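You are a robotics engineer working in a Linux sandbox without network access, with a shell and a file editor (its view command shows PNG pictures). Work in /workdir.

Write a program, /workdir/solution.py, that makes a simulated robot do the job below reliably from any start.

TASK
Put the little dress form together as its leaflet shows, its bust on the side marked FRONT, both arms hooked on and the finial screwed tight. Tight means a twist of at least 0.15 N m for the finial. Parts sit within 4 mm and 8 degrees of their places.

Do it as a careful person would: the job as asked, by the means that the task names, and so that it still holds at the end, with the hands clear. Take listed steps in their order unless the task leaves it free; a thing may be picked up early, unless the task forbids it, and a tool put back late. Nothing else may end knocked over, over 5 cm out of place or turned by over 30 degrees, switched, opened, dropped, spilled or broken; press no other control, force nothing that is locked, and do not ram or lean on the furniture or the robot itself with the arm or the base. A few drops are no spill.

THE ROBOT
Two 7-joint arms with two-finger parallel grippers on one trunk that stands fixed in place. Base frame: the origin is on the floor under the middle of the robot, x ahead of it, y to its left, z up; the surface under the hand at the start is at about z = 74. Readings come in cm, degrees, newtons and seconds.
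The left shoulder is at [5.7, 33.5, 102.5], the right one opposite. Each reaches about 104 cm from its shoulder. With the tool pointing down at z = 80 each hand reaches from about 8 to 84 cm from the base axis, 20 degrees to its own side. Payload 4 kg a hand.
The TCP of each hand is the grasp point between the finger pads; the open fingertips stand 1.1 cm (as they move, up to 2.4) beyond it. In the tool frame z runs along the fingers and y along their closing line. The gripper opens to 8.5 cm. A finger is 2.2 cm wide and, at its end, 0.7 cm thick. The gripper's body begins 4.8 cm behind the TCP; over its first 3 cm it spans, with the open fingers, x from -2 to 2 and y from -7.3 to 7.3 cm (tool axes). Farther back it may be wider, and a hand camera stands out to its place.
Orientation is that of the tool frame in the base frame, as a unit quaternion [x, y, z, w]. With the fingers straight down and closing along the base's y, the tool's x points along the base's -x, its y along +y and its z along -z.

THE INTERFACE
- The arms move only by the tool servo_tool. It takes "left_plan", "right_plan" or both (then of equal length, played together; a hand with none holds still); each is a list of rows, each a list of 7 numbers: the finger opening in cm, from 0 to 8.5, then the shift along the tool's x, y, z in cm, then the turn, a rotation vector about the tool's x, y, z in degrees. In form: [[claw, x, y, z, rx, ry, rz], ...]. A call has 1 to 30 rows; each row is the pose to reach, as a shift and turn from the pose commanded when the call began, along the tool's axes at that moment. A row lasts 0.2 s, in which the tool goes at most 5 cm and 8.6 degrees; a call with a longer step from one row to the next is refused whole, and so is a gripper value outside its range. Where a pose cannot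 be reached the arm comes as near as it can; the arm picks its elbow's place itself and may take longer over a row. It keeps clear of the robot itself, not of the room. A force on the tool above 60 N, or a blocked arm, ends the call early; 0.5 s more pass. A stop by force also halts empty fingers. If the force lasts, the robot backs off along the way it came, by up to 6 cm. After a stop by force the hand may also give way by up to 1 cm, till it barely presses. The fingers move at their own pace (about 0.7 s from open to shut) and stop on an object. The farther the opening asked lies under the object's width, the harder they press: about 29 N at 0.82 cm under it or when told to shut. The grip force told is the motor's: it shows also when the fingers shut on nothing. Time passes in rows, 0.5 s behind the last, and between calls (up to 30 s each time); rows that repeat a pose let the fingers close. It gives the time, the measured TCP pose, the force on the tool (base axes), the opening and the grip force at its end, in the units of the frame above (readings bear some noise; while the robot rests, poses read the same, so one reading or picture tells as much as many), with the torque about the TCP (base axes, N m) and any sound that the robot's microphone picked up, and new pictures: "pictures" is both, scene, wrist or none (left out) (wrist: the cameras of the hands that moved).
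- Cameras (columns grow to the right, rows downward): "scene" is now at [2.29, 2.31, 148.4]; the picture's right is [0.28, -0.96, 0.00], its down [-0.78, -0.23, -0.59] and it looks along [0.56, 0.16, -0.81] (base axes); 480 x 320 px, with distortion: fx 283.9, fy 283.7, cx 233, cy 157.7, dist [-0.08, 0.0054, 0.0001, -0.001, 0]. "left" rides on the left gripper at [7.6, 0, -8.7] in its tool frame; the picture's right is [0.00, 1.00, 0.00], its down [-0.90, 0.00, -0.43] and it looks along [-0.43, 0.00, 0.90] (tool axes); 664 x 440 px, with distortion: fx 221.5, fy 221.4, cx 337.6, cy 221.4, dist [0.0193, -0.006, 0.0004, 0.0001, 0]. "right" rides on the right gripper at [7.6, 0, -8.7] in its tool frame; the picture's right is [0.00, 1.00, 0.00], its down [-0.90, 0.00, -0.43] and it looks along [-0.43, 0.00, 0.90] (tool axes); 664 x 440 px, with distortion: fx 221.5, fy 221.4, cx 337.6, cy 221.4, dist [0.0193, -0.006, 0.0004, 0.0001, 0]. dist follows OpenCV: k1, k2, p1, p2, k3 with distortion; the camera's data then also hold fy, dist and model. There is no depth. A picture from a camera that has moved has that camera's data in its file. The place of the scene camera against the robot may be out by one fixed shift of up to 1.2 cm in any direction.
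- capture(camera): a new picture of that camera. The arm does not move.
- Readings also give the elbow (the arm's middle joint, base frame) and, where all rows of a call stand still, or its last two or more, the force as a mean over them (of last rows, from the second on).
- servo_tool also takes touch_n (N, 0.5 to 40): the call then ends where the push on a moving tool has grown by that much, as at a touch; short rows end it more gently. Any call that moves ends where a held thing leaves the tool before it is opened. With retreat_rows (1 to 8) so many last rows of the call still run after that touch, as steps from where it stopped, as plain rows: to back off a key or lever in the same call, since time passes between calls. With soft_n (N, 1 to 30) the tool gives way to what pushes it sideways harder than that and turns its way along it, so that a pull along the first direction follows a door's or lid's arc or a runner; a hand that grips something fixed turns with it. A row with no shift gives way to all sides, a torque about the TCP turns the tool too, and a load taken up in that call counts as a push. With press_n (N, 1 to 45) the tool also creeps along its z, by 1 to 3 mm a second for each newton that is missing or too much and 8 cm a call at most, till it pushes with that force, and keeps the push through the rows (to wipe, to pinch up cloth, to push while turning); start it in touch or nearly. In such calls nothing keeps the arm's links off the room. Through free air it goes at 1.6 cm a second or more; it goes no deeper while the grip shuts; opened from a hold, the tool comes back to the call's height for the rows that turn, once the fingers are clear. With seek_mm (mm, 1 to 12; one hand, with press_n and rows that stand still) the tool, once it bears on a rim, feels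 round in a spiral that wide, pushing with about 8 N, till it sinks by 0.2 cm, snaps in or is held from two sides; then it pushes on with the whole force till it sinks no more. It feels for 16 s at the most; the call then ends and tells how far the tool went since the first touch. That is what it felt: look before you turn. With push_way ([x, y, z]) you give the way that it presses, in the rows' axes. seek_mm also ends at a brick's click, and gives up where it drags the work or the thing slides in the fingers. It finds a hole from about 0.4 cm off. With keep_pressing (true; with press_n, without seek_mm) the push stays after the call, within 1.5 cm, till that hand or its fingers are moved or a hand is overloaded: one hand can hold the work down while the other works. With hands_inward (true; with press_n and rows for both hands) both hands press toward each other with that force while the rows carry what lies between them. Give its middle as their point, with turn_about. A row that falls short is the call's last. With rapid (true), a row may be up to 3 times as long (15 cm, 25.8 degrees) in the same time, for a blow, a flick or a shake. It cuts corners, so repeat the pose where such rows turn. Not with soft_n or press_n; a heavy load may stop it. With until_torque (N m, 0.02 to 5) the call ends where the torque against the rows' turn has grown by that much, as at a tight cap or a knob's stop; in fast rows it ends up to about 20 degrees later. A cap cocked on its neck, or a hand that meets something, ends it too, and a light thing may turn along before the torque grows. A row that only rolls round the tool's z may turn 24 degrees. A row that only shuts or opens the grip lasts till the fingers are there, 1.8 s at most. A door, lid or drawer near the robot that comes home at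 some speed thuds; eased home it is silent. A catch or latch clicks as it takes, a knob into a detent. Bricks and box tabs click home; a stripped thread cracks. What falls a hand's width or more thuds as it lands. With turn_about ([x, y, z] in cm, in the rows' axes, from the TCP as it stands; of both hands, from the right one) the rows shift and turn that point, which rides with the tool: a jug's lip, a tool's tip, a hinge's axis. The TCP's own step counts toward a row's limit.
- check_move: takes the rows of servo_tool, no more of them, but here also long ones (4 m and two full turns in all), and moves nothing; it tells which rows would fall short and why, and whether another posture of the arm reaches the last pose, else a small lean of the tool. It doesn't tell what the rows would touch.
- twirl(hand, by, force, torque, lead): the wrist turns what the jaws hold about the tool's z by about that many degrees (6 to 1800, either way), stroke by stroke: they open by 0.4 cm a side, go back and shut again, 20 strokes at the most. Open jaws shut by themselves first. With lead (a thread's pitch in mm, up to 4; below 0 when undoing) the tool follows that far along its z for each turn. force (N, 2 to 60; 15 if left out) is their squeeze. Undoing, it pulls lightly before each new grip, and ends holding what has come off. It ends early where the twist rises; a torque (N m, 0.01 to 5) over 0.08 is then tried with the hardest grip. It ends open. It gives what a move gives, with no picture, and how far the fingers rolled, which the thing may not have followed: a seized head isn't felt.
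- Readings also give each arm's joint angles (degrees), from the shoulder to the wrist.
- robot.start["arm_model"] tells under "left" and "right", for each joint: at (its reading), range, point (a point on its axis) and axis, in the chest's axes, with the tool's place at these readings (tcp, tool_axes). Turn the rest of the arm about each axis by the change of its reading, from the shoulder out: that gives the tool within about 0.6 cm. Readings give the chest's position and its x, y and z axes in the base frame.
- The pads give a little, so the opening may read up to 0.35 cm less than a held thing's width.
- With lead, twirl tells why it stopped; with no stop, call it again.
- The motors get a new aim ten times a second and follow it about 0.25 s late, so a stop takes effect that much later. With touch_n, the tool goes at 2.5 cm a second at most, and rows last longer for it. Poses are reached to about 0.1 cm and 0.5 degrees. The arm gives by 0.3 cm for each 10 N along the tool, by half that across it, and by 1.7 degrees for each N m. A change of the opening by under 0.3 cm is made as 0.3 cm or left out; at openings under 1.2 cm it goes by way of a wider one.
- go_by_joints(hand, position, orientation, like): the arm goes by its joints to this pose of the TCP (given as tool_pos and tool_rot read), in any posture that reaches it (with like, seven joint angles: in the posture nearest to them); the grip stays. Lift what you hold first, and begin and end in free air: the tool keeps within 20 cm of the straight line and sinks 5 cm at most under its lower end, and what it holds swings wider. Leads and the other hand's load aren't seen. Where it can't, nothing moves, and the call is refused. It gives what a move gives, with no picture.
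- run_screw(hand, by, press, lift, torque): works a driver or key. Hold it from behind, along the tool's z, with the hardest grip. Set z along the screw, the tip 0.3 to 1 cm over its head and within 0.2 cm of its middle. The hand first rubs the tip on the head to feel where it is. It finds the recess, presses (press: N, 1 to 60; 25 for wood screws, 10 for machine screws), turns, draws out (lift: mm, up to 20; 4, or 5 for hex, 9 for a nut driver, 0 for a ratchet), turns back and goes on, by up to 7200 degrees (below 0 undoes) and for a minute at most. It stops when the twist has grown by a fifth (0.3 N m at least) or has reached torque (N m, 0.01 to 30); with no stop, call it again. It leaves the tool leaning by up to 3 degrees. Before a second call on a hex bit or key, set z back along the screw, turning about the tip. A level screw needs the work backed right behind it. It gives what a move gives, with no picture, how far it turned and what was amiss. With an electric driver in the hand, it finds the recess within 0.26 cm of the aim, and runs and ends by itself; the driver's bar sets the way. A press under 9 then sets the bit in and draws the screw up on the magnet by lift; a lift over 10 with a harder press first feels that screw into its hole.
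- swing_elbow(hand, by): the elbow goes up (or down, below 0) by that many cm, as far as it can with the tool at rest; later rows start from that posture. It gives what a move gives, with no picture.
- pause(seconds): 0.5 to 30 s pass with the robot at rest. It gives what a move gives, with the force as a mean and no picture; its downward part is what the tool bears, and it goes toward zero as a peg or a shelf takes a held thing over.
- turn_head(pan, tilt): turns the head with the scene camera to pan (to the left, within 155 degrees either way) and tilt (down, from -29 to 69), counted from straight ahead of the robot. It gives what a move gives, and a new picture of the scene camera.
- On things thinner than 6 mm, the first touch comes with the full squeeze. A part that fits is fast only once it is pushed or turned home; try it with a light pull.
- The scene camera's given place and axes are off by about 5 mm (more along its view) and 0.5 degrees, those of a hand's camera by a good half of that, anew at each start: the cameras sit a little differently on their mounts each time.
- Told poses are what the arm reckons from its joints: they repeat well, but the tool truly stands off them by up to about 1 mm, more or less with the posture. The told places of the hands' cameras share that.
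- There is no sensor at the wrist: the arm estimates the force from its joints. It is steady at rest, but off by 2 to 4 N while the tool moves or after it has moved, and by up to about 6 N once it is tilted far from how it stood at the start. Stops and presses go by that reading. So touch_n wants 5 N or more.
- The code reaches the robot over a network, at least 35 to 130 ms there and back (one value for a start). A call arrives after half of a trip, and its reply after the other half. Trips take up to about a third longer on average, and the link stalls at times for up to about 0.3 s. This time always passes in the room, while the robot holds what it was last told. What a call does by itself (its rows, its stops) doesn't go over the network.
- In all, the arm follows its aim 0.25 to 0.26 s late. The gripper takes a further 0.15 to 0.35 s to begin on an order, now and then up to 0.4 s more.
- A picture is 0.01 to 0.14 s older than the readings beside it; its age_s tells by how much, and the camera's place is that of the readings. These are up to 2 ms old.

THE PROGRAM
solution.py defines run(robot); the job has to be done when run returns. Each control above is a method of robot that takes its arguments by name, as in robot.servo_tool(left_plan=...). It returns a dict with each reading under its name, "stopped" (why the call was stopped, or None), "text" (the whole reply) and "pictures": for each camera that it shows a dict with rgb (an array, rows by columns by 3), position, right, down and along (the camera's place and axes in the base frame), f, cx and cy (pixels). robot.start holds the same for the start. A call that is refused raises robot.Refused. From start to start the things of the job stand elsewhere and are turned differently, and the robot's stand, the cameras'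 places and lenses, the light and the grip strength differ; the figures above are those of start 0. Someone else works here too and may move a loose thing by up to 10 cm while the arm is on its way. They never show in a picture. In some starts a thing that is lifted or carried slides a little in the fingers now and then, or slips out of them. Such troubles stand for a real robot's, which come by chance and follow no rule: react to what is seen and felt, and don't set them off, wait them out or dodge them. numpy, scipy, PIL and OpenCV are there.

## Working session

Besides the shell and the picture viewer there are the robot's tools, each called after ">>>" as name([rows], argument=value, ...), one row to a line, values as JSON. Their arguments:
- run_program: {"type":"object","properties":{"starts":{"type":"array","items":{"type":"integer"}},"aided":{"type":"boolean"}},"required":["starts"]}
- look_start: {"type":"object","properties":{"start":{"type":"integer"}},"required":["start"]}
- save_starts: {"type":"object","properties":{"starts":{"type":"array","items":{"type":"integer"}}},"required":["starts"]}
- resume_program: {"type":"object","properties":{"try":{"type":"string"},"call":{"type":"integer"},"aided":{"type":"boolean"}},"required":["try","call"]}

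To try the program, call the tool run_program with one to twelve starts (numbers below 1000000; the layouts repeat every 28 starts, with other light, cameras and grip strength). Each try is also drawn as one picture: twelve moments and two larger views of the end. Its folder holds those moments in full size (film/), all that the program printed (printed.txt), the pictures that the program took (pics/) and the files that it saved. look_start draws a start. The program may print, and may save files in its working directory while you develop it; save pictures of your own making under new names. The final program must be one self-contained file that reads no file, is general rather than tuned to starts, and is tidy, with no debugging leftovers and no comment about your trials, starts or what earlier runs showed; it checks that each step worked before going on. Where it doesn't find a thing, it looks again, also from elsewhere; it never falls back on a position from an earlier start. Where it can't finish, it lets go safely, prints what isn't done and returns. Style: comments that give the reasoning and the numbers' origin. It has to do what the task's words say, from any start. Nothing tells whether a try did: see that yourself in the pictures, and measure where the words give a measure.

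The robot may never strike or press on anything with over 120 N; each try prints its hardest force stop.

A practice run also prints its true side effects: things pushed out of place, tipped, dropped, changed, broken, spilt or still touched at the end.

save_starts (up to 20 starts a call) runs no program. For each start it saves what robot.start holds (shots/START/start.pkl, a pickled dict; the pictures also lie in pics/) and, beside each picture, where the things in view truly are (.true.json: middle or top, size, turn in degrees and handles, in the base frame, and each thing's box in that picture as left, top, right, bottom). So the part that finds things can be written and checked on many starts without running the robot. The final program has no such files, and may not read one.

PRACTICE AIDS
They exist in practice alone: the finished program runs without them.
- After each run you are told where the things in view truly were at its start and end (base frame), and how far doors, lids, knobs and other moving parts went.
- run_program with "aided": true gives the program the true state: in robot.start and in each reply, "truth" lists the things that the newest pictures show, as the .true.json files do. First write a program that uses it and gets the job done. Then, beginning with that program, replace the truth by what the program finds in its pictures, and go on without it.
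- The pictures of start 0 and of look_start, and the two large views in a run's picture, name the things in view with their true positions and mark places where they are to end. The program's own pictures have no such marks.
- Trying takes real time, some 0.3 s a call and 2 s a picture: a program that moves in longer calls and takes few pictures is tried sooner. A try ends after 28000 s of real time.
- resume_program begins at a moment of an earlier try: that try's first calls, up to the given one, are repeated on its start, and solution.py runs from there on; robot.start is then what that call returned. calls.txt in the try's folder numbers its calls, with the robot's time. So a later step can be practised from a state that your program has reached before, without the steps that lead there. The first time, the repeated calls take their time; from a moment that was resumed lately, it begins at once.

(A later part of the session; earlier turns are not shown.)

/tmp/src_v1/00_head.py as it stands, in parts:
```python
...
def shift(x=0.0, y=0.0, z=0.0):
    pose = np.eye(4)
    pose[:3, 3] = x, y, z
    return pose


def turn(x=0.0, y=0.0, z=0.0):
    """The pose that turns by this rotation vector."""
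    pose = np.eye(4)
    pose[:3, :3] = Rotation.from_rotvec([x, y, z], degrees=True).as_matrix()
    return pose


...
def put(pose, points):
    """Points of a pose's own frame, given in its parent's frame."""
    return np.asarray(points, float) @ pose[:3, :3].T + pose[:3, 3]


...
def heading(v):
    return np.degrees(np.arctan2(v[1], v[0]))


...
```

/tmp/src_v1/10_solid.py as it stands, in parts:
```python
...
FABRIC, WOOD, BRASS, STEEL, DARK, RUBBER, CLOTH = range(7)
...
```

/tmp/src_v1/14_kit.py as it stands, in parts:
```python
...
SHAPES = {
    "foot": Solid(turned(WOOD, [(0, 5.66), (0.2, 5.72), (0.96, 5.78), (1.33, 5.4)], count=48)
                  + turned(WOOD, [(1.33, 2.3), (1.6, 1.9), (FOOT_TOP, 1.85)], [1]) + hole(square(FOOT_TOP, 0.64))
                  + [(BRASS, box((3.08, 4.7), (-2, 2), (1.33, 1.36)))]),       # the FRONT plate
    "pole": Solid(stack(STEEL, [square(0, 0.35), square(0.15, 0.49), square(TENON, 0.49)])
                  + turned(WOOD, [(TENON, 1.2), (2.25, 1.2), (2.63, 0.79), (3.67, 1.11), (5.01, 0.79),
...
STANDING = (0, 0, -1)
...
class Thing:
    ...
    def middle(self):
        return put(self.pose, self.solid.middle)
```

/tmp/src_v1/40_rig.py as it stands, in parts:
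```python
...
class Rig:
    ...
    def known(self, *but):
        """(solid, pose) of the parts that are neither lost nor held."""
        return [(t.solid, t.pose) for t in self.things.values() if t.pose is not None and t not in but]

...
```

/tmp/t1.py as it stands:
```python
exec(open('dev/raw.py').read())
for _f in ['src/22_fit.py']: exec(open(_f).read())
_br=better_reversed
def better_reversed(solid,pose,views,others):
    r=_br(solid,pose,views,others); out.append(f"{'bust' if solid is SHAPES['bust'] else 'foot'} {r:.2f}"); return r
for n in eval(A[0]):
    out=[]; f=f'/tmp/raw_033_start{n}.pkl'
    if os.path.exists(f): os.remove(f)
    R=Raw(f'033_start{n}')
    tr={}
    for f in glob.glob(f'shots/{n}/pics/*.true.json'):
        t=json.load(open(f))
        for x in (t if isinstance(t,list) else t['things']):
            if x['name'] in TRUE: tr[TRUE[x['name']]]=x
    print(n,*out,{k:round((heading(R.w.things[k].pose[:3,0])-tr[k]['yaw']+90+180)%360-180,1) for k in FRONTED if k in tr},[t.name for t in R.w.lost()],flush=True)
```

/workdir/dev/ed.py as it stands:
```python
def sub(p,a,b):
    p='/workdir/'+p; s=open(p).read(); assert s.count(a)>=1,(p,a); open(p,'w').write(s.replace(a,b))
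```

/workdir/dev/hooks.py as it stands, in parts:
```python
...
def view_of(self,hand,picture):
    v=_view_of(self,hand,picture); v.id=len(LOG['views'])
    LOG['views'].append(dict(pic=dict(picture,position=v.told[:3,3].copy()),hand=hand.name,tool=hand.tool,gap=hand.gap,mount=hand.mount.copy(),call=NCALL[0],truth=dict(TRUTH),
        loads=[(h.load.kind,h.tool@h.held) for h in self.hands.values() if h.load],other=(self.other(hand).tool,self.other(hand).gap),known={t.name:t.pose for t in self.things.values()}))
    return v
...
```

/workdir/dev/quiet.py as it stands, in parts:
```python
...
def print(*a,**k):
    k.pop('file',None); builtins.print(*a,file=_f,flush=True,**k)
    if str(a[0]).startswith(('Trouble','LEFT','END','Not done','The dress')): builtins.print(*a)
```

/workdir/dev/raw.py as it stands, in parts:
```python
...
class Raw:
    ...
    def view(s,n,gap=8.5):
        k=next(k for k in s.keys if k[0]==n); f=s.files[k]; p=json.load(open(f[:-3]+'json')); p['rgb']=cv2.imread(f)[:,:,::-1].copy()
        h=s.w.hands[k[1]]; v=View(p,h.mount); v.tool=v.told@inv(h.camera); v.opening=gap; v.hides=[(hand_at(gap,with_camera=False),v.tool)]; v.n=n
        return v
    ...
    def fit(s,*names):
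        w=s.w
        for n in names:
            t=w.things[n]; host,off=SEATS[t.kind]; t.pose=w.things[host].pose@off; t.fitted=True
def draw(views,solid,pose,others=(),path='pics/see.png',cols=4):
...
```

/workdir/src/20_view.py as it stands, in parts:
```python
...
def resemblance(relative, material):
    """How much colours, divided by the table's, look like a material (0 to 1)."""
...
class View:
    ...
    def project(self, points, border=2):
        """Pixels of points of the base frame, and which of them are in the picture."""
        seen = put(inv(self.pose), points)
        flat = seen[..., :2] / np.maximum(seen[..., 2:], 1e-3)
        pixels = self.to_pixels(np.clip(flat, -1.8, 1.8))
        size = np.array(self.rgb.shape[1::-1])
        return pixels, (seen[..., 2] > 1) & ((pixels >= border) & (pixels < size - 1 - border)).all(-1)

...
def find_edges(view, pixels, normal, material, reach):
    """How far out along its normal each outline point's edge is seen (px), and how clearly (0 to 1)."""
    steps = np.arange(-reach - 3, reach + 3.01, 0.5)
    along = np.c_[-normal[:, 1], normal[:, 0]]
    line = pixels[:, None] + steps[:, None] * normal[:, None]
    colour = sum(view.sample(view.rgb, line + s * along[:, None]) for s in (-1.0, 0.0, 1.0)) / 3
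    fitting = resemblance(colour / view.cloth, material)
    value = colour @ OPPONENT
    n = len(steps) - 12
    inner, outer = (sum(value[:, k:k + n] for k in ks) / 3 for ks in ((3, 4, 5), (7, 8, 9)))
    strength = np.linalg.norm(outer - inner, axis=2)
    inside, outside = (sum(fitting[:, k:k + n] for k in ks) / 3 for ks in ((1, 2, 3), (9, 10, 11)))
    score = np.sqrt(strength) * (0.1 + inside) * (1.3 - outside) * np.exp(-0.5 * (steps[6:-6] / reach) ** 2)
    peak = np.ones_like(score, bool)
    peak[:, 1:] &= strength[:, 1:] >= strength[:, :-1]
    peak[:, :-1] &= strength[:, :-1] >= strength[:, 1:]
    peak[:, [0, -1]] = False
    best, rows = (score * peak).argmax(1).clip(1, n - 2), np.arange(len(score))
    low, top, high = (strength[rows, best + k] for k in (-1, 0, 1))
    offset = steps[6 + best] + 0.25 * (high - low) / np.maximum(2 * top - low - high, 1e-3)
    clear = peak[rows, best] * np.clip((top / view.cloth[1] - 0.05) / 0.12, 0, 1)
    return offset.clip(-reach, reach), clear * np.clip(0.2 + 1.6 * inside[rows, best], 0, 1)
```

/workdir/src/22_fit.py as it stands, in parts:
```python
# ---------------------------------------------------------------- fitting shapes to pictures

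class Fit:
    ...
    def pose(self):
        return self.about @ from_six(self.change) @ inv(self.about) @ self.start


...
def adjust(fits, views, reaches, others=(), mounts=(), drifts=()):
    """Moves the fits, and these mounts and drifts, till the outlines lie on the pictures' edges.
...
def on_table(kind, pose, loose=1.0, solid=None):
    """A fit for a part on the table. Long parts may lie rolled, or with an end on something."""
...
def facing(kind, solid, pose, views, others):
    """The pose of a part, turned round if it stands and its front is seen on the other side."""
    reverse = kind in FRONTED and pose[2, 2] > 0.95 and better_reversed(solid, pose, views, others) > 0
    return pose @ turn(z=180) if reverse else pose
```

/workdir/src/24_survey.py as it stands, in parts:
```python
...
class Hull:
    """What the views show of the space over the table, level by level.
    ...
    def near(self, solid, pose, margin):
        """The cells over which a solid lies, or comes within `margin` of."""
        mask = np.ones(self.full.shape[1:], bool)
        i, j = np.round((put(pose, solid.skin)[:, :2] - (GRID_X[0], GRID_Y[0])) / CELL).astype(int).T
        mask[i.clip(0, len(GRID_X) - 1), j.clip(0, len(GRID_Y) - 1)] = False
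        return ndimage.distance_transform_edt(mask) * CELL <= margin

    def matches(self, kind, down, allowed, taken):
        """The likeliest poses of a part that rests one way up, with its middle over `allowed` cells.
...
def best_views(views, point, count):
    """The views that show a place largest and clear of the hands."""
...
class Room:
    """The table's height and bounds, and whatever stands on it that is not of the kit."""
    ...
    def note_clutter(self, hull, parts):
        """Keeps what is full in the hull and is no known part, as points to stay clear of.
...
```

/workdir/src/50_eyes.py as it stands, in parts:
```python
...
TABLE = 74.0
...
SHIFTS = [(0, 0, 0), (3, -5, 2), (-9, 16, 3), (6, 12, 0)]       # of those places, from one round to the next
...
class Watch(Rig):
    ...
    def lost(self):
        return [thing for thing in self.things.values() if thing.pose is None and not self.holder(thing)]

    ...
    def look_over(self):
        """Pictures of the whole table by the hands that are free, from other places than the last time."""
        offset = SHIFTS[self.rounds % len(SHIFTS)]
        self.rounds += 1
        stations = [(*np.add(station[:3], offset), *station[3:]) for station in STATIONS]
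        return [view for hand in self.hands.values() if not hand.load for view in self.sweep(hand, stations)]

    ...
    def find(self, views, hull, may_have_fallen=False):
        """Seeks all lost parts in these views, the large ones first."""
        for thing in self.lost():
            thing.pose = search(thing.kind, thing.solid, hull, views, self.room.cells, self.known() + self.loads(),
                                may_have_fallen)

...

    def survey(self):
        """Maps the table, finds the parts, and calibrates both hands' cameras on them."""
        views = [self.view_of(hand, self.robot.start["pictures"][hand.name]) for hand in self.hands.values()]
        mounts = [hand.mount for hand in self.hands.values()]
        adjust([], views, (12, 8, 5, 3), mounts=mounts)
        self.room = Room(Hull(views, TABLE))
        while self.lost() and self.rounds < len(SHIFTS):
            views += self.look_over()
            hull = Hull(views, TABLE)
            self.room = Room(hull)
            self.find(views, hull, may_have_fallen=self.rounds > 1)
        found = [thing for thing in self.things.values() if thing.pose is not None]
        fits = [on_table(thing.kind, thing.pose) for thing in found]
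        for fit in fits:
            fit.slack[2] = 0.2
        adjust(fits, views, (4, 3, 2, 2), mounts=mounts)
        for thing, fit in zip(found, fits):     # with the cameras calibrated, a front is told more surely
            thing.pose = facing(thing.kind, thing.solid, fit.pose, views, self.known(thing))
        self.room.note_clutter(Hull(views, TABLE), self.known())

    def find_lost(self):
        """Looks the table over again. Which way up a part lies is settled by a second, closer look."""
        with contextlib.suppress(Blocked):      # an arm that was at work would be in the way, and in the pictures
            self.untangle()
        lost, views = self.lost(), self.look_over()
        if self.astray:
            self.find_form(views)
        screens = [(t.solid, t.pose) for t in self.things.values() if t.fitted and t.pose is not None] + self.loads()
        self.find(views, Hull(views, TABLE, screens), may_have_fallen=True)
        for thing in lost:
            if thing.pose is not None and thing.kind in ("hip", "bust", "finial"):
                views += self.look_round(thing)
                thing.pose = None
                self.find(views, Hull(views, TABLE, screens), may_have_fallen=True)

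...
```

```bash
cd /workdir; cat > /tmp/t2.py <<'P'
exec(open('dev/raw.py').read())
R=Raw('033_start207')
for n,t in R.w.things.items(): print(n,None if t.pose is None else (t.middle,heading(t.pose[:3,0])))
print(R.keys[:14])
for f in glob.glob(f'shots/207/pics/*.true.json'):
    t=json.load(open(f))
    for x in (t if isinstance(t,list) else t['things']): print(x['name'],x.get('centre'),x.get('yaw'))
    break
P
python3 /tmp/t2.py; ls -la /tmp/raw_*
```

```text
foot (array([68.44, -9.99, 75.26]), np.float64(179.98617465836992))
bust None
hip (array([54.66, 18.48, 76.25]), np.float64(-3.2297432584762436))
waist (array([56.73,  6.11, 75.22]), np.float64(23.105794622147993))
pole (array([75.  ,  2.85, 75.77]), np.float64(-43.31224658520549))
arm 1 (array([ 62.91, -30.22,  74.67]), np.float64(-112.83080215611356))
arm 2 (array([ 54.34, -18.12,  74.69]), np.float64(-77.66543435386575))
finial (array([ 77.16, -29.02,  75.34]), np.float64(5.5890100591659275e-08))
cap (array([73.49, 21.81, 74.41]), np.float64(-4.6615674392113777e-07))
[(0, 'left'), (0, 'right'), (5, 'left'), (9, 'left'), (13, 'left'), (16, 'left'), (24, 'right'), (28, 'right'), (32, 'right'), (35, 'right'), (45, 'right'), (52, 'right'), (65, 'right'), (66, 'left')]
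square pole [75.0, 2.8, 75.7] -44.0
hip section [54.6, 18.4, 76.3] -93.0
waist section [56.7, 6.1, 75.3] -67.0
bust section [56.5, -7.0, 78.0] -111.0
padded arm [54.5, -18.1, 74.7] -62.0
padded arm [63.0, -30.1, 74.7] -93.0
neck cap [73.5, 21.8, 74.5] -35.0
finial [77.2, -29.0, 75.4] -152.0
dress form foot [68.5, -10.0, 75.3] -90.0
broken gear [64.5, -50.5, 74.6] -90.0
pole holder [74.5, 15.0, 75.1] -90.0
crank [71.5, -64.1, 81.7] -90.0
dress form leaflet [97.1, -16.6, 87.3] -93.0
-rw-r--r-- 1 agent agent 172559 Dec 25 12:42 /tmp/raw_033_start200.pkl
-rw-r--r-- 1 agent agent 233087 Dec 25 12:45 /tmp/raw_033_start201.pkl
-rw-r--r-- 1 agent agent 136742 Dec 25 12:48 /tmp/raw_033_start202.pkl
-rw-r--r-- 1 agent agent 242111 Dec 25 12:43 /tmp/raw_033_start206.pkl
-rw-r--r-- 1 agent agent 198416 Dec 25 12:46 /tmp/raw_033_start207.pkl
-rw-r--r-- 1 agent agent 170015 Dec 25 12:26 /tmp/raw_033_start209.pkl
```

```bash
cd /workdir; cat > /tmp/t2.py <<'P'
exec(open('dev/raw.py').read())
R=Raw('033_start207'); w=R.w
views=[w.view_of(h,R.start['pictures'][h.name]) for h in w.hands.values()]+R.views(1,35)
hull=Hull(views,TABLE); room=Room(hull); others=[(w.things['foot'].solid,w.things['foot'].pose)]
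taken=hull.near(*others[0],0.3); solid=SHAPES['bust']
for score,pose in hull.matches('bust',STANDING,room.cells&~taken,taken):
    seeing=best_views(views,put(pose,solid.middle),3); fit=on_table('bust',pose); adjust([fit],seeing,(6,4,3,2),others)
    print(round(score,2),put(pose,solid.middle),round(heading(pose[:3,0])),put(fit.pose,solid.middle),round(heading(fit.pose[:3,0])),fit.support,fit.seen,[getattr(v,'n',0) for v in seeing])
p=shift(56.5,-7,74)@turn(z=-201); fit=on_table('bust',p); adjust([fit],best_views(views,put(p,solid.middle),3),(6,4,3,2),others); print(fit.support,fit.seen,fit.change)
draw(views,solid,fit.pose,others,cols=5)
P
python3 /tmp/t2.py
```

```text
0.87 [56.4 -7.2 78. ] 156 [56.37 -6.99 77.99] 158 0.7309523809523809 417 [35, 16, 24]
0.87 [56.8 -7.2 78. ] -24 [56.84 -7.18 77.99] -22 0.5344418052256532 418 [35, 16, 24]
0.84 [54.4 18.4 78. ] 180 [54.51 18.02 78.  ] 170 0.3213213213213213 330 [16, 5, 0]
0.83 [54.8 18.4 78. ] 0 [54.81 18.05 78.  ] -1 0.2507462686567164 332 [16, 5, 0]
0.74 [56.4 -7.2 78. ] -156 [56.36 -7.35 78.  ] -168 0.20437956204379562 408 [35, 16, 24]
0.74 [56.8 -7.2 78. ] 24 [56.98 -7.11 78.  ] 12 0.2028985507246377 411 [35, 16, 24]
0.7285714285714285 417 [ 0.11 -0.08 -0.01  0.    0.   -0.77]
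```

View /workdir/pics/see.png

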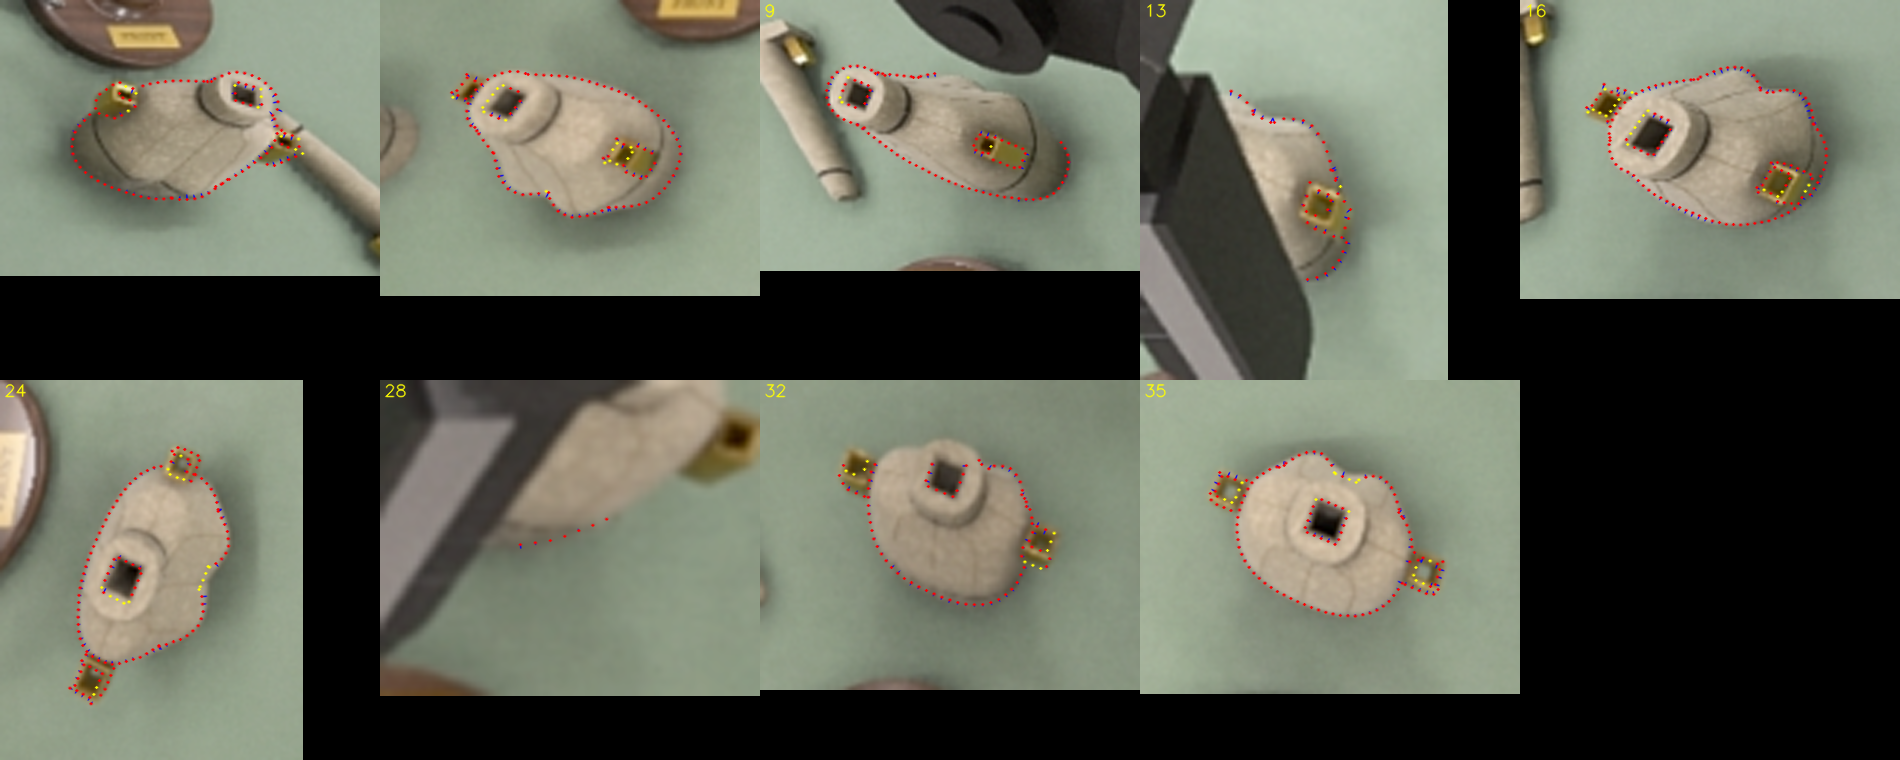

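```bash
cd /workdir; cat > /tmp/t2.py <<'P'
exec(open('dev/raw.py').read())
R=Raw('033_start207'); w=R.w
print({h.name:h.mount.copy() for h in w.hands.values()})
for h in w.hands.values(): h.mount[:]=0
views=[w.view_of(h,R.start['pictures'][h.name]) for h in w.hands.values()]
adjust([], views, (12, 8, 5, 3), mounts=[h.mount for h in w.hands.values()])
print({h.name:h.mount.copy() for h in w.hands.values()})
views+=R.views(1,35)
t=time.time(); hull=Hull(views,TABLE); print(time.time()-t); room=Room(hull); others=[(w.things['foot'].solid,w.things['foot'].pose)]
taken=hull.near(*others[0],0.3); solid=SHAPES['bust']
for score,pose in hull.matches('bust',STANDING,room.cells&~taken,taken):
    seeing=best_views(views,put(pose,solid.middle),3); fit=on_table('bust',pose); adjust([fit],seeing,(6,4,3,2),others)
    print(round(score,2),put(pose,solid.middle),round(heading(pose[:3,0])),put(fit.pose,solid.middle),round(heading(fit.pose[:3,0])),fit.support,fit.seen,[getattr(v,'n',0) for v in seeing])
P
python3 /tmp/t2.py
```

```text
{'left': array([ 0.2 ,  0.05,  0.22, -0.17,  0.07,  0.16]), 'right': array([-0.19,  0.19, -0.25,  0.39,  0.22,  0.13])}
{'left': array([ 0.18,  0.07,  0.18,  0.01,  0.06, -0.02]), 'right': array([-0.15,  0.1 , -0.21, -0.01, -0.01,  0.03])}
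3.60864520072937
0.87 [56.4 -7.2 78. ] 156 [56.27 -7.01 78.  ] 158 0.3952380952380952 417 [35, 16, 24]
0.86 [56.8 -7.2 78. ] -24 [56.74 -7.19 78.  ] -22 0.3261390887290168 414 [35, 16, 24]
0.84 [54.4 18.4 78. ] 180 [54.56 18.05 78.  ] 175 0.2634730538922156 331 [16, 5, 0]
0.84 [54.8 18.4 78. ] 0 [54.9  18.01 78.  ] -1 0.26586102719033233 328 [16, 5, 0]
0.73 [56.4 -7.2 78. ] -156 [56.31 -7.29 78.  ] -167 0.19708029197080293 408 [35, 16, 24]
0.73 [56.8 -7.2 78. ] 24 [56.86 -7.06 78.  ] 13 0.18401937046004843 410 [35, 16, 24]
```

```bash
cd /workdir; python3 - <<'P'
exec(open('dev/ed.py').read())
s=open('src/50_eyes.py').read()
a=s.index('    def survey(self):'); b=s.index('    def find_lost(self):')
s=s[:a]+'''    def calibrate(self, views):
        """Fits both hands' cameras and the parts found so far to one another. A front is then told more surely."""
        found = [thing for thing in self.things.values() if thing.pose is not None]
        fits = [on_table(thing.kind, thing.pose) for thing in found]
        for fit in fits:
            fit.slack[2] = 0.2
        adjust(fits, views, (4, 3, 2, 2), mounts=[hand.mount for hand in self.hands.values()])
        for thing, fit in zip(found, fits):
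            thing.pose = facing(thing.kind, thing.solid, fit.pose, views, self.known(thing))

    def survey(self):
        """Maps the table and finds the parts."""
        views = [self.view_of(hand, self.robot.start["pictures"][hand.name]) for hand in self.hands.values()]
        adjust([], views, (12, 8, 5, 3), mounts=[hand.mount for hand in self.hands.values()])
        self.room = Room(Hull(views, TABLE))
        for attempt in range(len(SHIFTS) + 1):
            if attempt != 1:        # what is missed at first may show in the same views, with the cameras calibrated
                views += self.look_over()
            hull = Hull(views, TABLE)
            self.room = Room(hull)
            self.find(views, hull, may_have_fallen=attempt > 1)
            self.calibrate(views)
            if not self.lost():
                break
        self.room.note_clutter(Hull(views, TABLE), self.known())

'''+s[b:]
open('src/50_eyes.py','w').write(s)
P
(timeout 570 python3 /tmp/t1.py "[207,208,209]" > /tmp/f1.txt 2>&1 &  timeout 570 python3 /tmp/t1.py "[210,211,203]" > /tmp/f2.txt 2>&1; wait); cat /tmp/f1.txt /tmp/f2.txt
```

```text
207 foot -0.58 foot -0.67 bust -0.55 foot -0.67 bust -0.56 {'foot': np.float64(-0.0), 'bust': np.float64(-0.3)} []
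208 foot -0.79 bust -0.28 foot -0.88 bust -0.31 {'foot': np.float64(-0.1), 'bust': np.float64(-0.2)} []
209 foot -0.71 bust -0.13 foot -0.76 bust -0.20 {'foot': np.float64(0.2), 'bust': np.float64(0.6)} []
210 foot -0.81 bust -0.12 foot -0.85 bust -0.13 {'foot': np.float64(-0.2), 'bust': np.float64(0.2)} []
211 foot -0.76 bust -0.33 foot -0.83 bust -0.51 {'foot': np.float64(-0.1), 'bust': np.float64(-0.1)} []
203 foot -0.76 bust -0.37 foot -0.80 bust -0.42 {'foot': np.float64(-0.1), 'bust': np.float64(0.4)} []
```

```bash
cd /workdir; cat runs/033_start210/printed.txt; ls runs/033_start210 runs/033_start210/film; wc -l runs/033_start210/calls.txt; ls runs/033_start210/pics/*.png | tail -80 | xargs -n1 basename | tr '\n' ' '; python3 - <<'P'
import json,glob
for f in sorted(glob.glob('/workdir/shots/210/pics/*.true.json'))[:3]:
    t=json.load(open(f))
    for x in (t if isinstance(t,list) else t['things']): print(x['name'],x.get('centre'),x.get('yaw'))
    print()
P
```

```text
Trouble: no longer seen in place: cap.
Trouble: no longer seen in place: cap.
Trouble: no longer seen in place: cap.
Trouble: no longer seen in place: cap.
The dress form is together, and its finial is tight.
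runs/033_start210:
calls.txt
film
film.png
pics
printed.txt
solution.py

runs/033_start210/film:
00_0s.png
01_42s.png
02_108s.png
03_152s.png
04_218s.png
05_307s.png
06_426s.png
07_584s.png
08_813s.png
09_953s.png
10_1114s.png
11_1296s.png
614 runs/033_start210/calls.txt
228_right.png 229_left.png 231_right.png 232_left.png 240_right.png 241_left.png 251_right.png 257_right.png 266_right.png 267_left.png 269_right.png 270_left.png 280_right.png 281_left.png 290_left.png 296_left.png 306_left.png 307_right.png 309_left.png 310_right.png 312_left.png 313_right.png 322_left.png 323_right.png 330_right.png 337_right.png 348_right.png 349_left.png 351_right.png 352_left.png 361_right.png 362_left.png 371_right.png 377_right.png 385_right.png 386_left.png 395_left.png 396_right.png 404_left.png 405_right.png 407_left.png 408_right.png 415_left.png 416_right.png 426_left.png 432_left.png 442_left.png 443_right.png 451_right.png 452_left.png 465_right.png 466_left.png 468_right.png 469_left.png 471_right.png 472_left.png 479_right.png 480_left.png 487_left.png 493_left.png 503_left.png 504_right.png 506_left.png 507_right.png 514_left.png 515_right.png 521_right.png 528_right.png 537_right.png 538_left.png 540_right.png 541_left.png 544_right.png 545_left.png 549_right.png 550_left.png 561_left.png 562_right.png 664_left.png 665_right.png square pole [70.8, 3.3, 75.7] -40.0
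hip section [51.5, -12.9, 76.3] -90.0
waist section [53.2, 6.8, 75.3] -70.0
bust section [55.5, -39.2, 78.0] -24.0
padded arm [64.9, -21.5, 74.7] -121.0
padded arm [48.1, -27.9, 74.7] -128.0
neck cap [72.8, -2.9, 74.5] -167.0
finial [70.4, -28.4, 75.4] 171.0
pole holder [69.5, 15.0, 75.1] -90.0
dress form foot [63.5, -10.0, 75.3] -90.0
broken gear [59.5, -50.5, 74.6] -90.0

square pole [70.8, 3.3, 75.7] -40.0
hip section [51.5, -12.9, 76.3] -90.0
waist section [53.2, 6.8, 75.3] -70.0
bust section [55.5, -39.2, 78.0] -24.0
padded arm [64.9, -21.5, 74.7] -121.0
padded arm [48.1, -27.9, 74.7] -128.0
neck cap [72.8, -2.9, 74.5] -167.0
finial [70.4, -28.4, 75.4] 171.0
pole holder [69.5, 15.0, 75.1] -90.0
dress form foot [63.5, -10.0, 75.3] -90.0
broken gear [59.5, -50.5, 74.6] -90.0

square pole [70.8, 3.3, 75.7] -40.0
hip section [51.5, -12.9, 76.3] -90.0
waist section [53.2, 6.8, 75.3] -70.0
bust section [55.5, -39.2, 78.0] -24.0
padded arm [64.9, -21.5, 74.7] -121.0
padded arm [48.1, -27.9, 74.7] -128.0
neck cap [72.8, -2.9, 74.5] -167.0
finial [70.4, -28.4, 75.4] 171.0
pole holder [69.5, 15.0, 75.1] -90.0
dress form foot [63.5, -10.0, 75.3] -90.0
broken gear [59.5, -50.5, 74.6] -90.0
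```

```bash
cd /workdir; grep -n capture runs/033_start210/calls.txt | awk '{printf "%s ", $1" "$2}' ; echo; ls runs/033_start210/pics/*.png | head -75 | xargs -n1 basename | tr '\n' ' '; cat > /tmp/t2.py <<'P'
exec(open('dev/raw.py').read())
R=Raw('033_start210'); w=R.w
t=w.things['cap']; print(t.middle)
vs=R.views(36,230); sel=[]
for v in vs:
    px,ins=v.project(t.middle[None],12)
    if ins[0] and np.linalg.norm(t.middle-v.pose[:3,3])<40:
        fit=on_table('cap',t.pose,0.15); adjust([fit],[v],(4,2),[(w.things['foot'].solid,w.things['foot'].pose)])
        print(v.n,round(fit.support,2),fit.seen,round(np.linalg.norm(t.middle-v.pose[:3,3])))
        if fit.support<0.4 and fit.seen>15: sel.append(v)
draw(sel[:15],t.solid,t.pose,[(w.things['foot'].solid,w.things['foot'].pose)],cols=5)
P
python3 /tmp/t2.py
```

```text
4:4 11.1 7:7 17.6 10:10 21.9 13:13 25.7 20:20 37.1 23:23 43.7 26:26 48.0 29:29 51.7 36:36 95.4 42:42 108.4 45:45 114.6 48:48 118.3 51:51 121.9 57:57 130.3 60:60 136.6 63:63 140.3 66:66 143.9 73:73 160.7 79:79 175.4 83:83 184.8 86:86 188.5 91:91 193.7 94:94 199.9 97:97 204.6 100:100 208.3 106:106 223.2 112:112 237.5 115:115 243.7 118:118 247.6 121:121 251.3 126:126 257.9 129:129 264.4 132:132 268.1 135:135 271.8 141:141 288.1 147:147 301.5 150:150 307.8 153:153 312.0 156:156 315.6 162:162 323.3 165:165 329.6 168:168 333.8 171:171 337.4 178:178 354.2 184:184 365.0 194:194 388.8 195:195 388.9 197:197 391.2 198:198 391.3 205:205 408.9 206:206 409.0 215:215 428.4 221:221 439.9 229:229 453.7 230:230 454.0 232:232 456.2 233:233 456.3 242:242 481.6 243:243 481.7 251:251 497.8 257:257 507.9 266:266 527.0 267:267 527.1 269:269 529.4 270:270 529.5 272:272 531.1 273:273 531.2 281:281 554.9 282:282 555.0 289:289 574.1 295:295 584.4 306:306 610.6 307:307 610.7 309:309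 613.3 310:310 613.4 318:318 635.9 319:319 636.0 327:327 654.8 333:333 665.1 341:341 684.3 342:342 684.5 350:350 697.8 351:351 697.9 359:359 715.2 360:360 715.3 362:362 717.8 363:363 717.9 369:369 734.2 370:370 734.3 380:380 753.6 386:386 763.8 395:395 796.5 396:396 796.6 404:404 809.8 405:405 809.9 417:417 838.9 418:418 839.0 420:420 841.5 421:421 841.6 423:423 843.6 424:424 843.6 430:430 859.6 431:431 859.7 438:438 881.1 444:444 891.4 453:453 913.1 454:454 913.2 456:456 915.6 457:457 915.7 464:464 932.8 465:465 932.9 471:471 944.9 477:477 954.9 486:486 970.4 487:487 970.5 489:489 972.8 490:490 972.9 493:493 979.2 494:494 979.3 498:498 985.5 499:499 985.6 509:509 1009.5 510:510 1009.5 608:608 1281.5 609:609 1281.6 
000_left.png 000_right.png 000_scene.png 005_left.png 009_left.png 013_left.png 016_left.png 025_right.png 029_right.png 033_right.png 036_right.png 046_right.png 054_left.png 058_left.png 061_left.png 065_left.png 072_right.png 076_right.png 079_right.png 083_right.png 092_right.png 099_left.png 104_left.png 107_left.png 113_right.png 116_right.png 120_right.png 123_right.png 130_right.png 137_left.png 141_left.png 144_left.png 147_left.png 153_right.png 156_right.png 159_right.png 163_right.png 170_right.png 176_left.png 180_left.png 183_left.png 186_left.png 193_right.png 196_right.png 199_right.png 202_right.png 210_right.png 217_right.png 228_right.png 229_left.png 231_right.png 232_left.png 240_right.png 241_left.png 251_right.png 257_right.png 266_right.png 267_left.png 269_right.png 270_left.png 280_right.png 281_left.png 290_left.png 296_left.png 306_left.png 307_right.png 309_left.png 310_right.png 312_left.png 313_right.png 322_left.png 323_right.png 330_right.png 337_right.png 348_right.png [72.75 -2.99 74.45]
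46 0.19 39 21
61 0.91 30 37
79 0.91 29 38
83 0.79 36 34
92 0.16 41 21
130 0.21 40 21
147 0.82 53 38
159 0.79 25 39
163 0.85 49 36
170 0.21 40 21
183 0.76 31 36
199 0.91 30 36
210 0.18 41 21
217 0.0 41 21
228 0.92 37 30
229 0.71 39 23
```

View /workdir/pics/see.png

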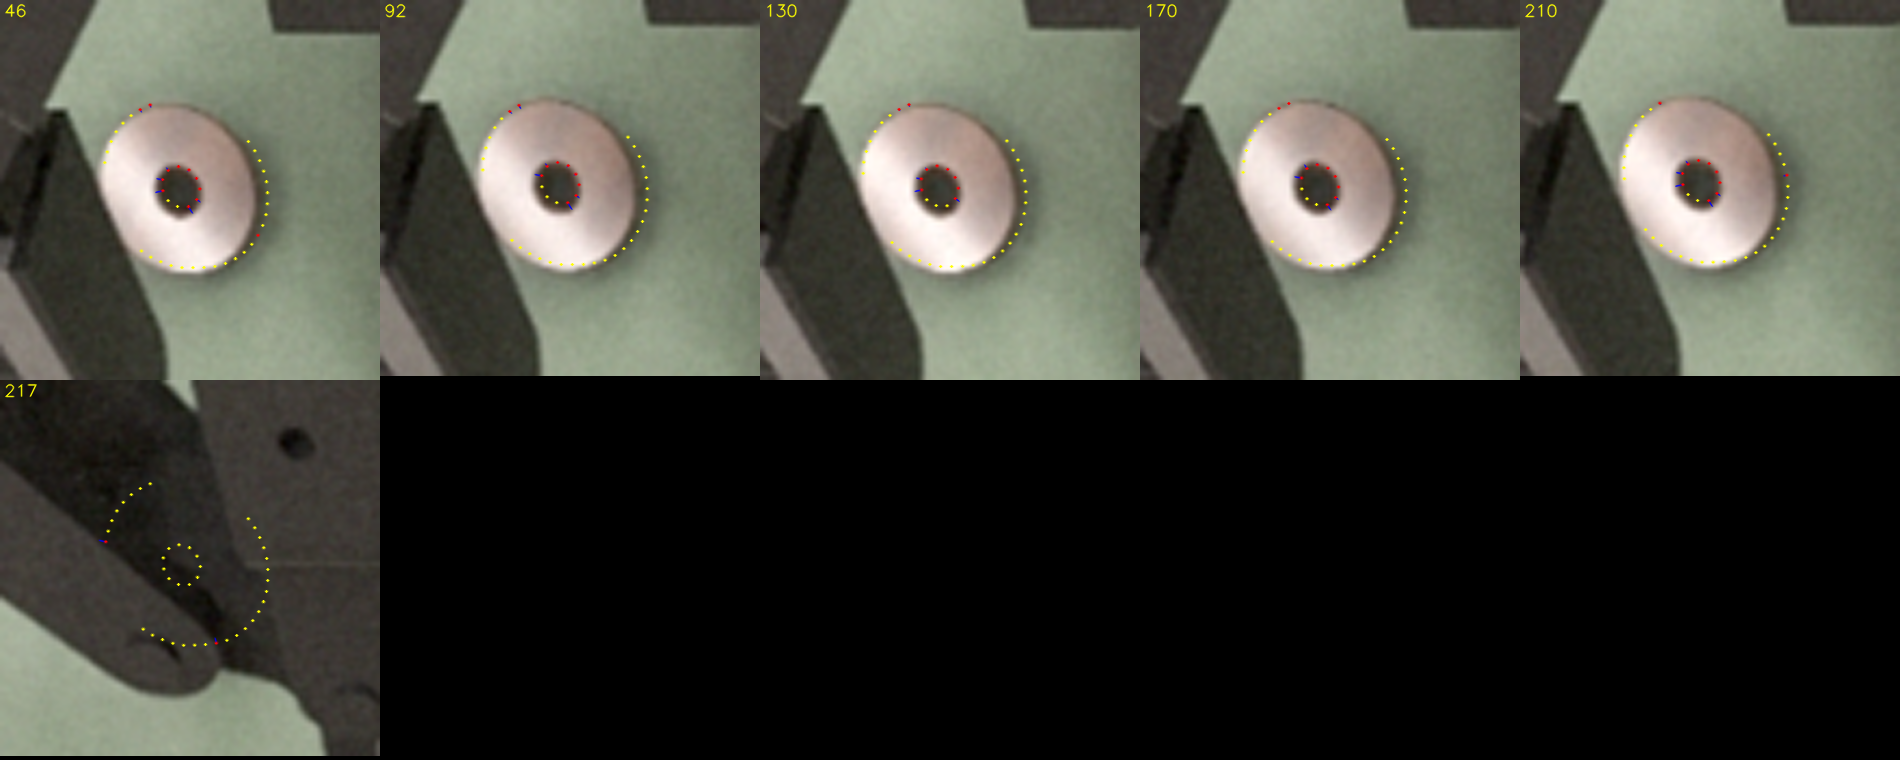

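```bash
cd /workdir; for f in runs/0[12]*/dev.txt runs/03*/dev.txt; do grep -H -B3 "slipped out" $f | cut -c1-190; done | head -120; grep -h "Trouble" runs/02[5-9]*/dev.txt runs/030*/dev.txt runs/033*/printed.txt | sed 's/[0-9.]\+/N/g' | sort | uniq -c | sort -rn
```

```text
runs/028_start41/dev.txt-[333 t=714 cpu=152] insert right Seat(pole -165)
runs/028_start41/dev.txt-[333 t=714 cpu=152] go_to right <[ 68.4 -10.  103.2] head 15 tilt 15 cam down>
runs/028_start41/dev.txt-  [334] go_by_joints stopped: stopped (right hand): the held thing left the tool; the commanded pose is now the measured one {'left': array([-0.8,  0.8,  0.8]), 'rig
runs/028_start41/dev.txt:Trouble: the cap has slipped out of the right hand.
runs/028_start46/dev.txt-[379 t=827 cpu=151] park left [[ 18.49  36.51 -14.31  59.24 
runs/028_start46/dev.txt-  [383] go_by_joints stopped: stopped (right hand): the held thing left the tool; the commanded pose is now the measured one {'left': array([-1.8,  1.2, -1. ]), 'rig
runs/028_start46/dev.txt-  [383] TEXT heard: thud
runs/028_start46/dev.txt:Trouble: the finial has slipped out of the right hand.
runs/028_start48/dev.txt-[65 t=152 cpu=109] insert left Seat(foot 90)
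runs/028_start48/dev.txt-[65 t=152 cpu=109] go_to left <[63.5 -8.3 91.8] head -90 tilt 45 cam down>
runs/028_start48/dev.txt-  [68] go_by_joints stopped: stopped (left hand): the held thing left the tool; the commanded pose is now the measured one {'left': array([1.6, 0.3, 0.4]), 'right': 
runs/028_start48/dev.txt:Trouble: the pole has slipped out of the left hand.
runs/028_start51/dev.txt-[178 t=381 cpu=134] insert right Seat(pole 0)
runs/028_start51/dev.txt-[178 t=381 cpu=134] go_to right <[ 68.2  -1.2 110.1] head 76 tilt 40 cam down>
runs/028_start51/dev.txt-  [179] go_by_joints stopped: stopped (right hand): the held thing left the tool; the commanded pose is now the measured one {'left': array([-0.1, -1.1, -2.3]), 'rig
runs/028_start51/dev.txt:Trouble: the bust has slipped out of the right hand.
runs/028_start52/dev.txt-[159 t=341 cpu=122] go_to right <[ 63.6 -10.  110.3] head -2 tilt 15 cam down>
runs/028_start52/dev.txt-[159 t=341 cpu=122] park left [[ 11.98  36.78 -31.06  50.47 
runs/028_start52/dev.txt-  [162] go_by_joints stopped: stopped (right hand): the held thing left the tool; the commanded pose is now the measured one {'left': array([ 1.2, -0.8, -0.2]), 'rig
runs/028_start52/dev.txt:Trouble: the bust has slipped out of the right hand.
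--
runs/028_start52/dev.txt-  [219|v54] recheck bust: sup 0.73/184 ch [ 0.02 -0.01 -0.01  0.   -0.   -0.43] [ 67.64 -21.86  77.97] tilt 0.0 yaw -148.6 | err [-0.06  0.04 -0.03] true yaw -58.0 t
runs/028_start52/dev.txt-  [219|v54] recheck arm 2: sup 0.00/0 ch [0. 0. 0. 0. 0. 0.] [ 56.57 -32.3   74.8 ] tilt 87.8 yaw -140.2 | err [-0.03 -0.    0.1 ] true yaw -121.0 tilt 88
runs/028_start52/dev.txt-  [224] servo_tool stopped: stopped in row 6 (right hand): the held thing left the tool; the commanded pose is now the measured one {'left': array([ 2.2, -2.2,  0.4]
runs/028_start52/dev.txt:Trouble: the bust has slipped out of the right hand.
runs/029_start29/dev.txt-[164 t=369 cpu=113] go_to right <[51.  20.7 88.8] head 89 tilt 15 cam down>
runs/029_start29/dev.txt-  [166] go_by_joints stopped: stopped (right hand): the held thing left the tool; the commanded pose is now the measured one {'left': array([0.6, 0.8, 2.3]), 'right'
runs/029_start29/dev.txt-  [166] TEXT heard: thud
runs/029_start29/dev.txt:Trouble: the bust has slipped out of the right hand.
runs/029_start54/dev.txt-[361 t=800 cpu=161] park left [[ 55.4   49.78 -17.27  99.97 
runs/029_start54/dev.txt-  [366] go_by_joints stopped: stopped (right hand): the held thing left the tool; the commanded pose is now the measured one {'left': array([-0.6, -0.4, -2.9]), 'rig
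runs/029_start54/dev.txt-  [366] TEXT heard: thud
runs/029_start54/dev.txt:Trouble: the waist has slipped out of the right hand.
runs/030_start34/dev.txt-  [171|v39] recheck bust: sup 0.72/198 ch [ 0.02  0.   -0.01  0.    0.   -0.39] [75.98 -9.83 78.  ] tilt 0.0 yaw -65.1 | err [-0.02 -0.03  0.  ] true yaw 25.0 tilt 0
runs/030_start34/dev.txt-  [171|v39] recheck finial: sup 0.00/0 ch [0. 0. 0. 0. 0. 0.] [ 69.61 -25.52  75.5 ] tilt 0.0 yaw -0.0 | err [ 0.01 -0.02  0.1 ] true yaw -153.0 tilt 0
runs/030_start34/dev.txt-  [176] servo_tool stopped: stopped in row 5 (right hand): the held thing left the tool; the commanded pose is now the measured one {'left': array([ 1. , -1.8, -0.7]
runs/030_start34/dev.txt:Trouble: the bust has slipped out of the right hand.
runs/030_start37/dev.txt-  [94|v23] recheck hip: sup 0.59/162 ch [ 0.11  0.07  0.03  0.    0.   -0.08] [58.19 28.07 76.34] tilt 0.0 yaw -0.4 | err [0.09 0.07 0.04] true yaw 89.0 tilt 0
runs/030_start37/dev.txt-  [94|v23] recheck cap: sup 0.00/0 ch [0. 0. 0. 0. 0. 0.] [54.68  7.88 74.49] tilt 0.0 yaw -0.0 | err [-0.02 -0.02 -0.01] true yaw -159.0 tilt 0
runs/030_start37/dev.txt-  [99] servo_tool stopped: stopped in row 9 (right hand): the held thing left the tool; the commanded pose is now the measured one {'left': array([ 1.3, -1.3,  0.3])
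runs/030_start37/dev.txt:Trouble: the hip has slipped out of the right hand.
runs/030_start48/dev.txt-[135 t=298 cpu=106] put_down left <[44. -7. 74.] head 0 tilt 180 cam down>
runs/030_start48/dev.txt-[135 t=298 cpu=106] go_to left <[43.9 -6.9 81.2] head 146 tilt 1 cam up>
runs/030_start48/dev.txt-  [139] go_by_joints stopped: stopped (left hand): the held thing left the tool; the commanded pose is now the measured one {'left': array([ 1.2, -0.1, -1.6]), 'righ
runs/030_start48/dev.txt:Trouble: the waist has slipped out of the left hand.
--
runs/030_start48/dev.txt-[397 t=838 cpu=142] insert right Seat(pole -150)
runs/030_start48/dev.txt-[397 t=838 cpu=142] go_to right <[ 63.1 -10.2 103.7] head 30 tilt 14 cam up>
runs/030_start48/dev.txt-  [398] go_by_joints stopped: stopped (right hand): the held thing left the tool; the commanded pose is now the measured one {'left': array([ 1.7,  0.1, -2.1]), 'rig
runs/030_start48/dev.txt:Trouble: the finial has slipped out of the right hand.
--
runs/030_start48/dev.txt-[504 t=1097 cpu=184] insert right Seat(pole 90)
runs/030_start48/dev.txt-[504 t=1097 cpu=184] go_to right <[ 63.  -10.1 103.8] head 15 tilt 15 cam up>
runs/030_start48/dev.txt-  [505] go_by_joints stopped: stopped (right hand): the held thing left the tool; the commanded pose is now the measured one {'left': array([ 0.7, -0.7,  0.1]), 'rig
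runs/030_start48/dev.txt:Trouble: the finial has slipped out of the right hand.
runs/030_start82/dev.txt-[348 t=716 cpu=128] go_to right <[ 63.5 -10.1 103.2] head 28 tilt 16 cam down>
runs/030_start82/dev.txt-  [351] go_by_joints stopped: stopped (right hand): the held thing left the tool; the commanded pose is now the measured one {'left': array([-0.5,  0.1, -1. ]), 'rig
runs/030_start82/dev.txt-  [351] TEXT heard: thud
runs/030_start82/dev.txt:Trouble: the cap has slipped out of the right hand.
     18 Trouble: the bust is not foundN
     14 Trouble: no way is found to take the finialN
      9 Trouble: the waist sticks N cm over its placeN
      6 Trouble: the bust has slipped out of the right handN
      6 Trouble: no longer seen in place: capN
      4 Trouble: the left arm finds no clear wayN
      3 Trouble: the pole has shifted in the fingersN
      3 Trouble: the finial has slipped out of the right handN
      2 Trouble: the right arm has no posture for its next moveN
      2 Trouble: the left arm finds no way to a place to waitN
      2 Trouble: the hip is no longer where it layN
      2 Trouble: the hip has shifted in the fingersN
      2 Trouble: the finial is no longer where it layN
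      2 Trouble: the cap is no longer where it layN
      2 Trouble: the cap has slipped out of the right handN
      2 Trouble: the bust faces the other wayN
      2 Trouble: no longer seen in place: waistN
      1 Trouble: the waist is no longer where it layN
      1 Trouble: the waist has slipped out of the right handN
      1 Trouble: the waist has slipped out of the left handN
      1 Trouble: the waist does not come into line with the formN
      1 Trouble: the right arm finds no clear wayN
      1 Trouble: the pole is no longer where it layN
      1 Trouble: the pole has slipped out of the left handN
      1 Trouble: the left arm was stopped on its way (stopped (left hand): the arm was blocked (upper arm on something outside); the commanded pose is now the measured one)N
      1 Trouble: the hip has slipped out of the right handN
      1 Trouble: the hip has slipped out of the left handN
      1 Trouble: the hip and the cap is no longer where it layN
      1 Trouble: the fingers shut to N cm at the capN
      1 Trouble: the fingers shut to N cm at the bustN
      1 Trouble: the cap has slipped out of the left handN
      1 Trouble: the bust has slipped out of the left handN
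      1 Trouble: the arm N is no longer where it layN
      1 Trouble: no longer seen in place: finialN
```

```bash
cd /workdir; python3 - <<'P'
exec(open('dev/ed.py').read())
sub('src/20_view.py','''    fitting = resemblance(colour / view.cloth, material)
''','''    fitting, wood = resemblance(colour / view.cloth, material), material == WOOD
    # In a lamp's glare the varnish looks like steel.
    fitting[wood] = np.maximum(fitting[wood], 0.5 * resemblance(colour[wood] / view.cloth, STEEL))
''')
P
python3 /tmp/t2.py; cat dev/pitch.py; ls dev
```

```text
[72.75 -2.99 74.45]
46 0.51 40 21
61 0.91 30 37
79 0.91 29 38
83 0.77 36 34
92 0.48 41 21
130 0.57 41 21
147 0.86 53 38
159 0.79 25 39
163 0.85 49 36
170 0.48 41 21
183 0.76 31 36
199 0.91 30 36
210 0.57 43 21
217 0.05 41 21
228 0.92 37 30
229 0.71 39 23
# python3 dev/pitch.py "run globs" kinds : in-hand pitch estimates against the nominal grasp
import sys; A=sys.argv[1:]; sys.argv=sys.argv[:1]
exec(open('dev/fake.py').read().split("better_reversed=")[0])
Watch.note=lambda *a:None
def cases(globs,kinds):
    for d in sorted(x for g in globs.split(',') for x in glob.glob('runs/'+g)):
        f=f'/tmp/cases_{d[5:]}.pkl'
        if not os.path.exists(f):
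            L=load_log(d); out=[]; keys=sorted(L['states'])
            for k0,k in zip(keys,keys[1:]):
                S=L['states'][k]
                for n,h in S['hands'].items():
                    if h['load'] and h['final'] and not any(x['load'] for x in L['states'][k0]['hands'].values()):
                        first=[v for v in L['views'] if v['call']==k][-1:]
                        nxt=min([x for x in keys if x>k])
                        vs=[v for v in L['views'] if k<v['call']<=nxt and v['loads']][:4]
                        if first and first[0]['loads'] and len(vs)>=2: out.append((d[5:],k,n,h['load'],L['start'],S,first[0],vs))
            for c in out: c[4]['pictures']={n:dict(p,rgb=p['rgb'][:16,:16]) for n,p in c[4]['pictures'].items()}
            pickle.dump(out,open(f,'wb'))
        for c in pickle.load(open(f,'rb')):
            if c[3] in kinds: yield c
def replay(c):
    run_,k,n,name,start,S,first,vs=c
    w=restore(Fitter,None,start,S); h=w.hands[n]; o=w.other(h); nominal=h.held=inv(first['tool'])@first['loads'][0][1]; kind=h.load.kind
    w.check_grasp(h,[as_view(first)]); res=[six(h.held@inv(nominal))[4]]; host=w.things[SEATS[kind][0]]; errs=[]
    for a,b in zip(vs[::2],vs[1::2]):
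        h.tool,o.tool,o.gap=a['tool'],b['tool'],b['gap']
        try: w.measure([as_view(a),as_view(b)],host,h)
        except Trouble as t: print(t)
        res.append(six(h.held@inv(nominal))[4]); T=b['truth'][kind][0]; p=h.tool@h.held; H=b['truth'][host.kind][0]
        errs=(put(p,h.load.solid.middle)-T['centre'])-(host.middle-H['centre']); tt=min(T['tilt'],180-T['tilt'])
    return res,errs,angle(p[:3,2],UP),tt,angle((h.tool@nominal)[:3,2],UP)
if __name__=='__main__':
    if len(A)>2: exec(open(A[2]).read())
    R=[]
    for c in cases(A[0],A[1].split(',')):
        res,errs,est,tt,nom=replay(c); R.append((res[0],res[-1],*errs))
        if abs(res[-1])>1.2 or abs(nom-tt)>1.2 or np.abs(errs).max()>0.2: print(c[0],c[1],c[3],'pitch',np.array(res),'err',errs,f'est tilt {est:.1f} true {tt} nominal {nom:.1f}',flush=True)
    R=np.array(R); print(len(R),'rms',np.sqrt((R**2).mean(0)),'mean',R.mean(0),'median abs',np.median(abs(R),0))
back_0.npy
back_1.npy
back_10.npy
back_11.npy
back_12.npy
back_13.npy
back_14.npy
back_15.npy
back_16.npy
back_17.npy
back_18.npy
back_19.npy
back_2.npy
back_20.npy
back_21.npy
back_22.npy
back_23.npy
back_24.npy
back_25.npy
back_26.npy
back_27.npy
back_3.npy
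back_4.npy
back_5.npy
back_6.npy
back_7.npy
back_8.npy
back_9.npy
base.py
crop.py
dbg43.py
dbg_park.py
draw.pkl
ed.py
ev.sh
fake.py
front.py
hooks.py
kin.py
lib.py
mc.py
mc2.py
mc3.py
mont.py
pitch.py
plot.py
quiet.py
raw.py
research.py
room.pkl
see.py
shapefit.py
stat_tilt.py
t_fin.py
t_fin2.py
t_main.py
t_ref.py
t_survey.py
t_topple.py
t_topple2.py
t_twist.py
tools.py
```

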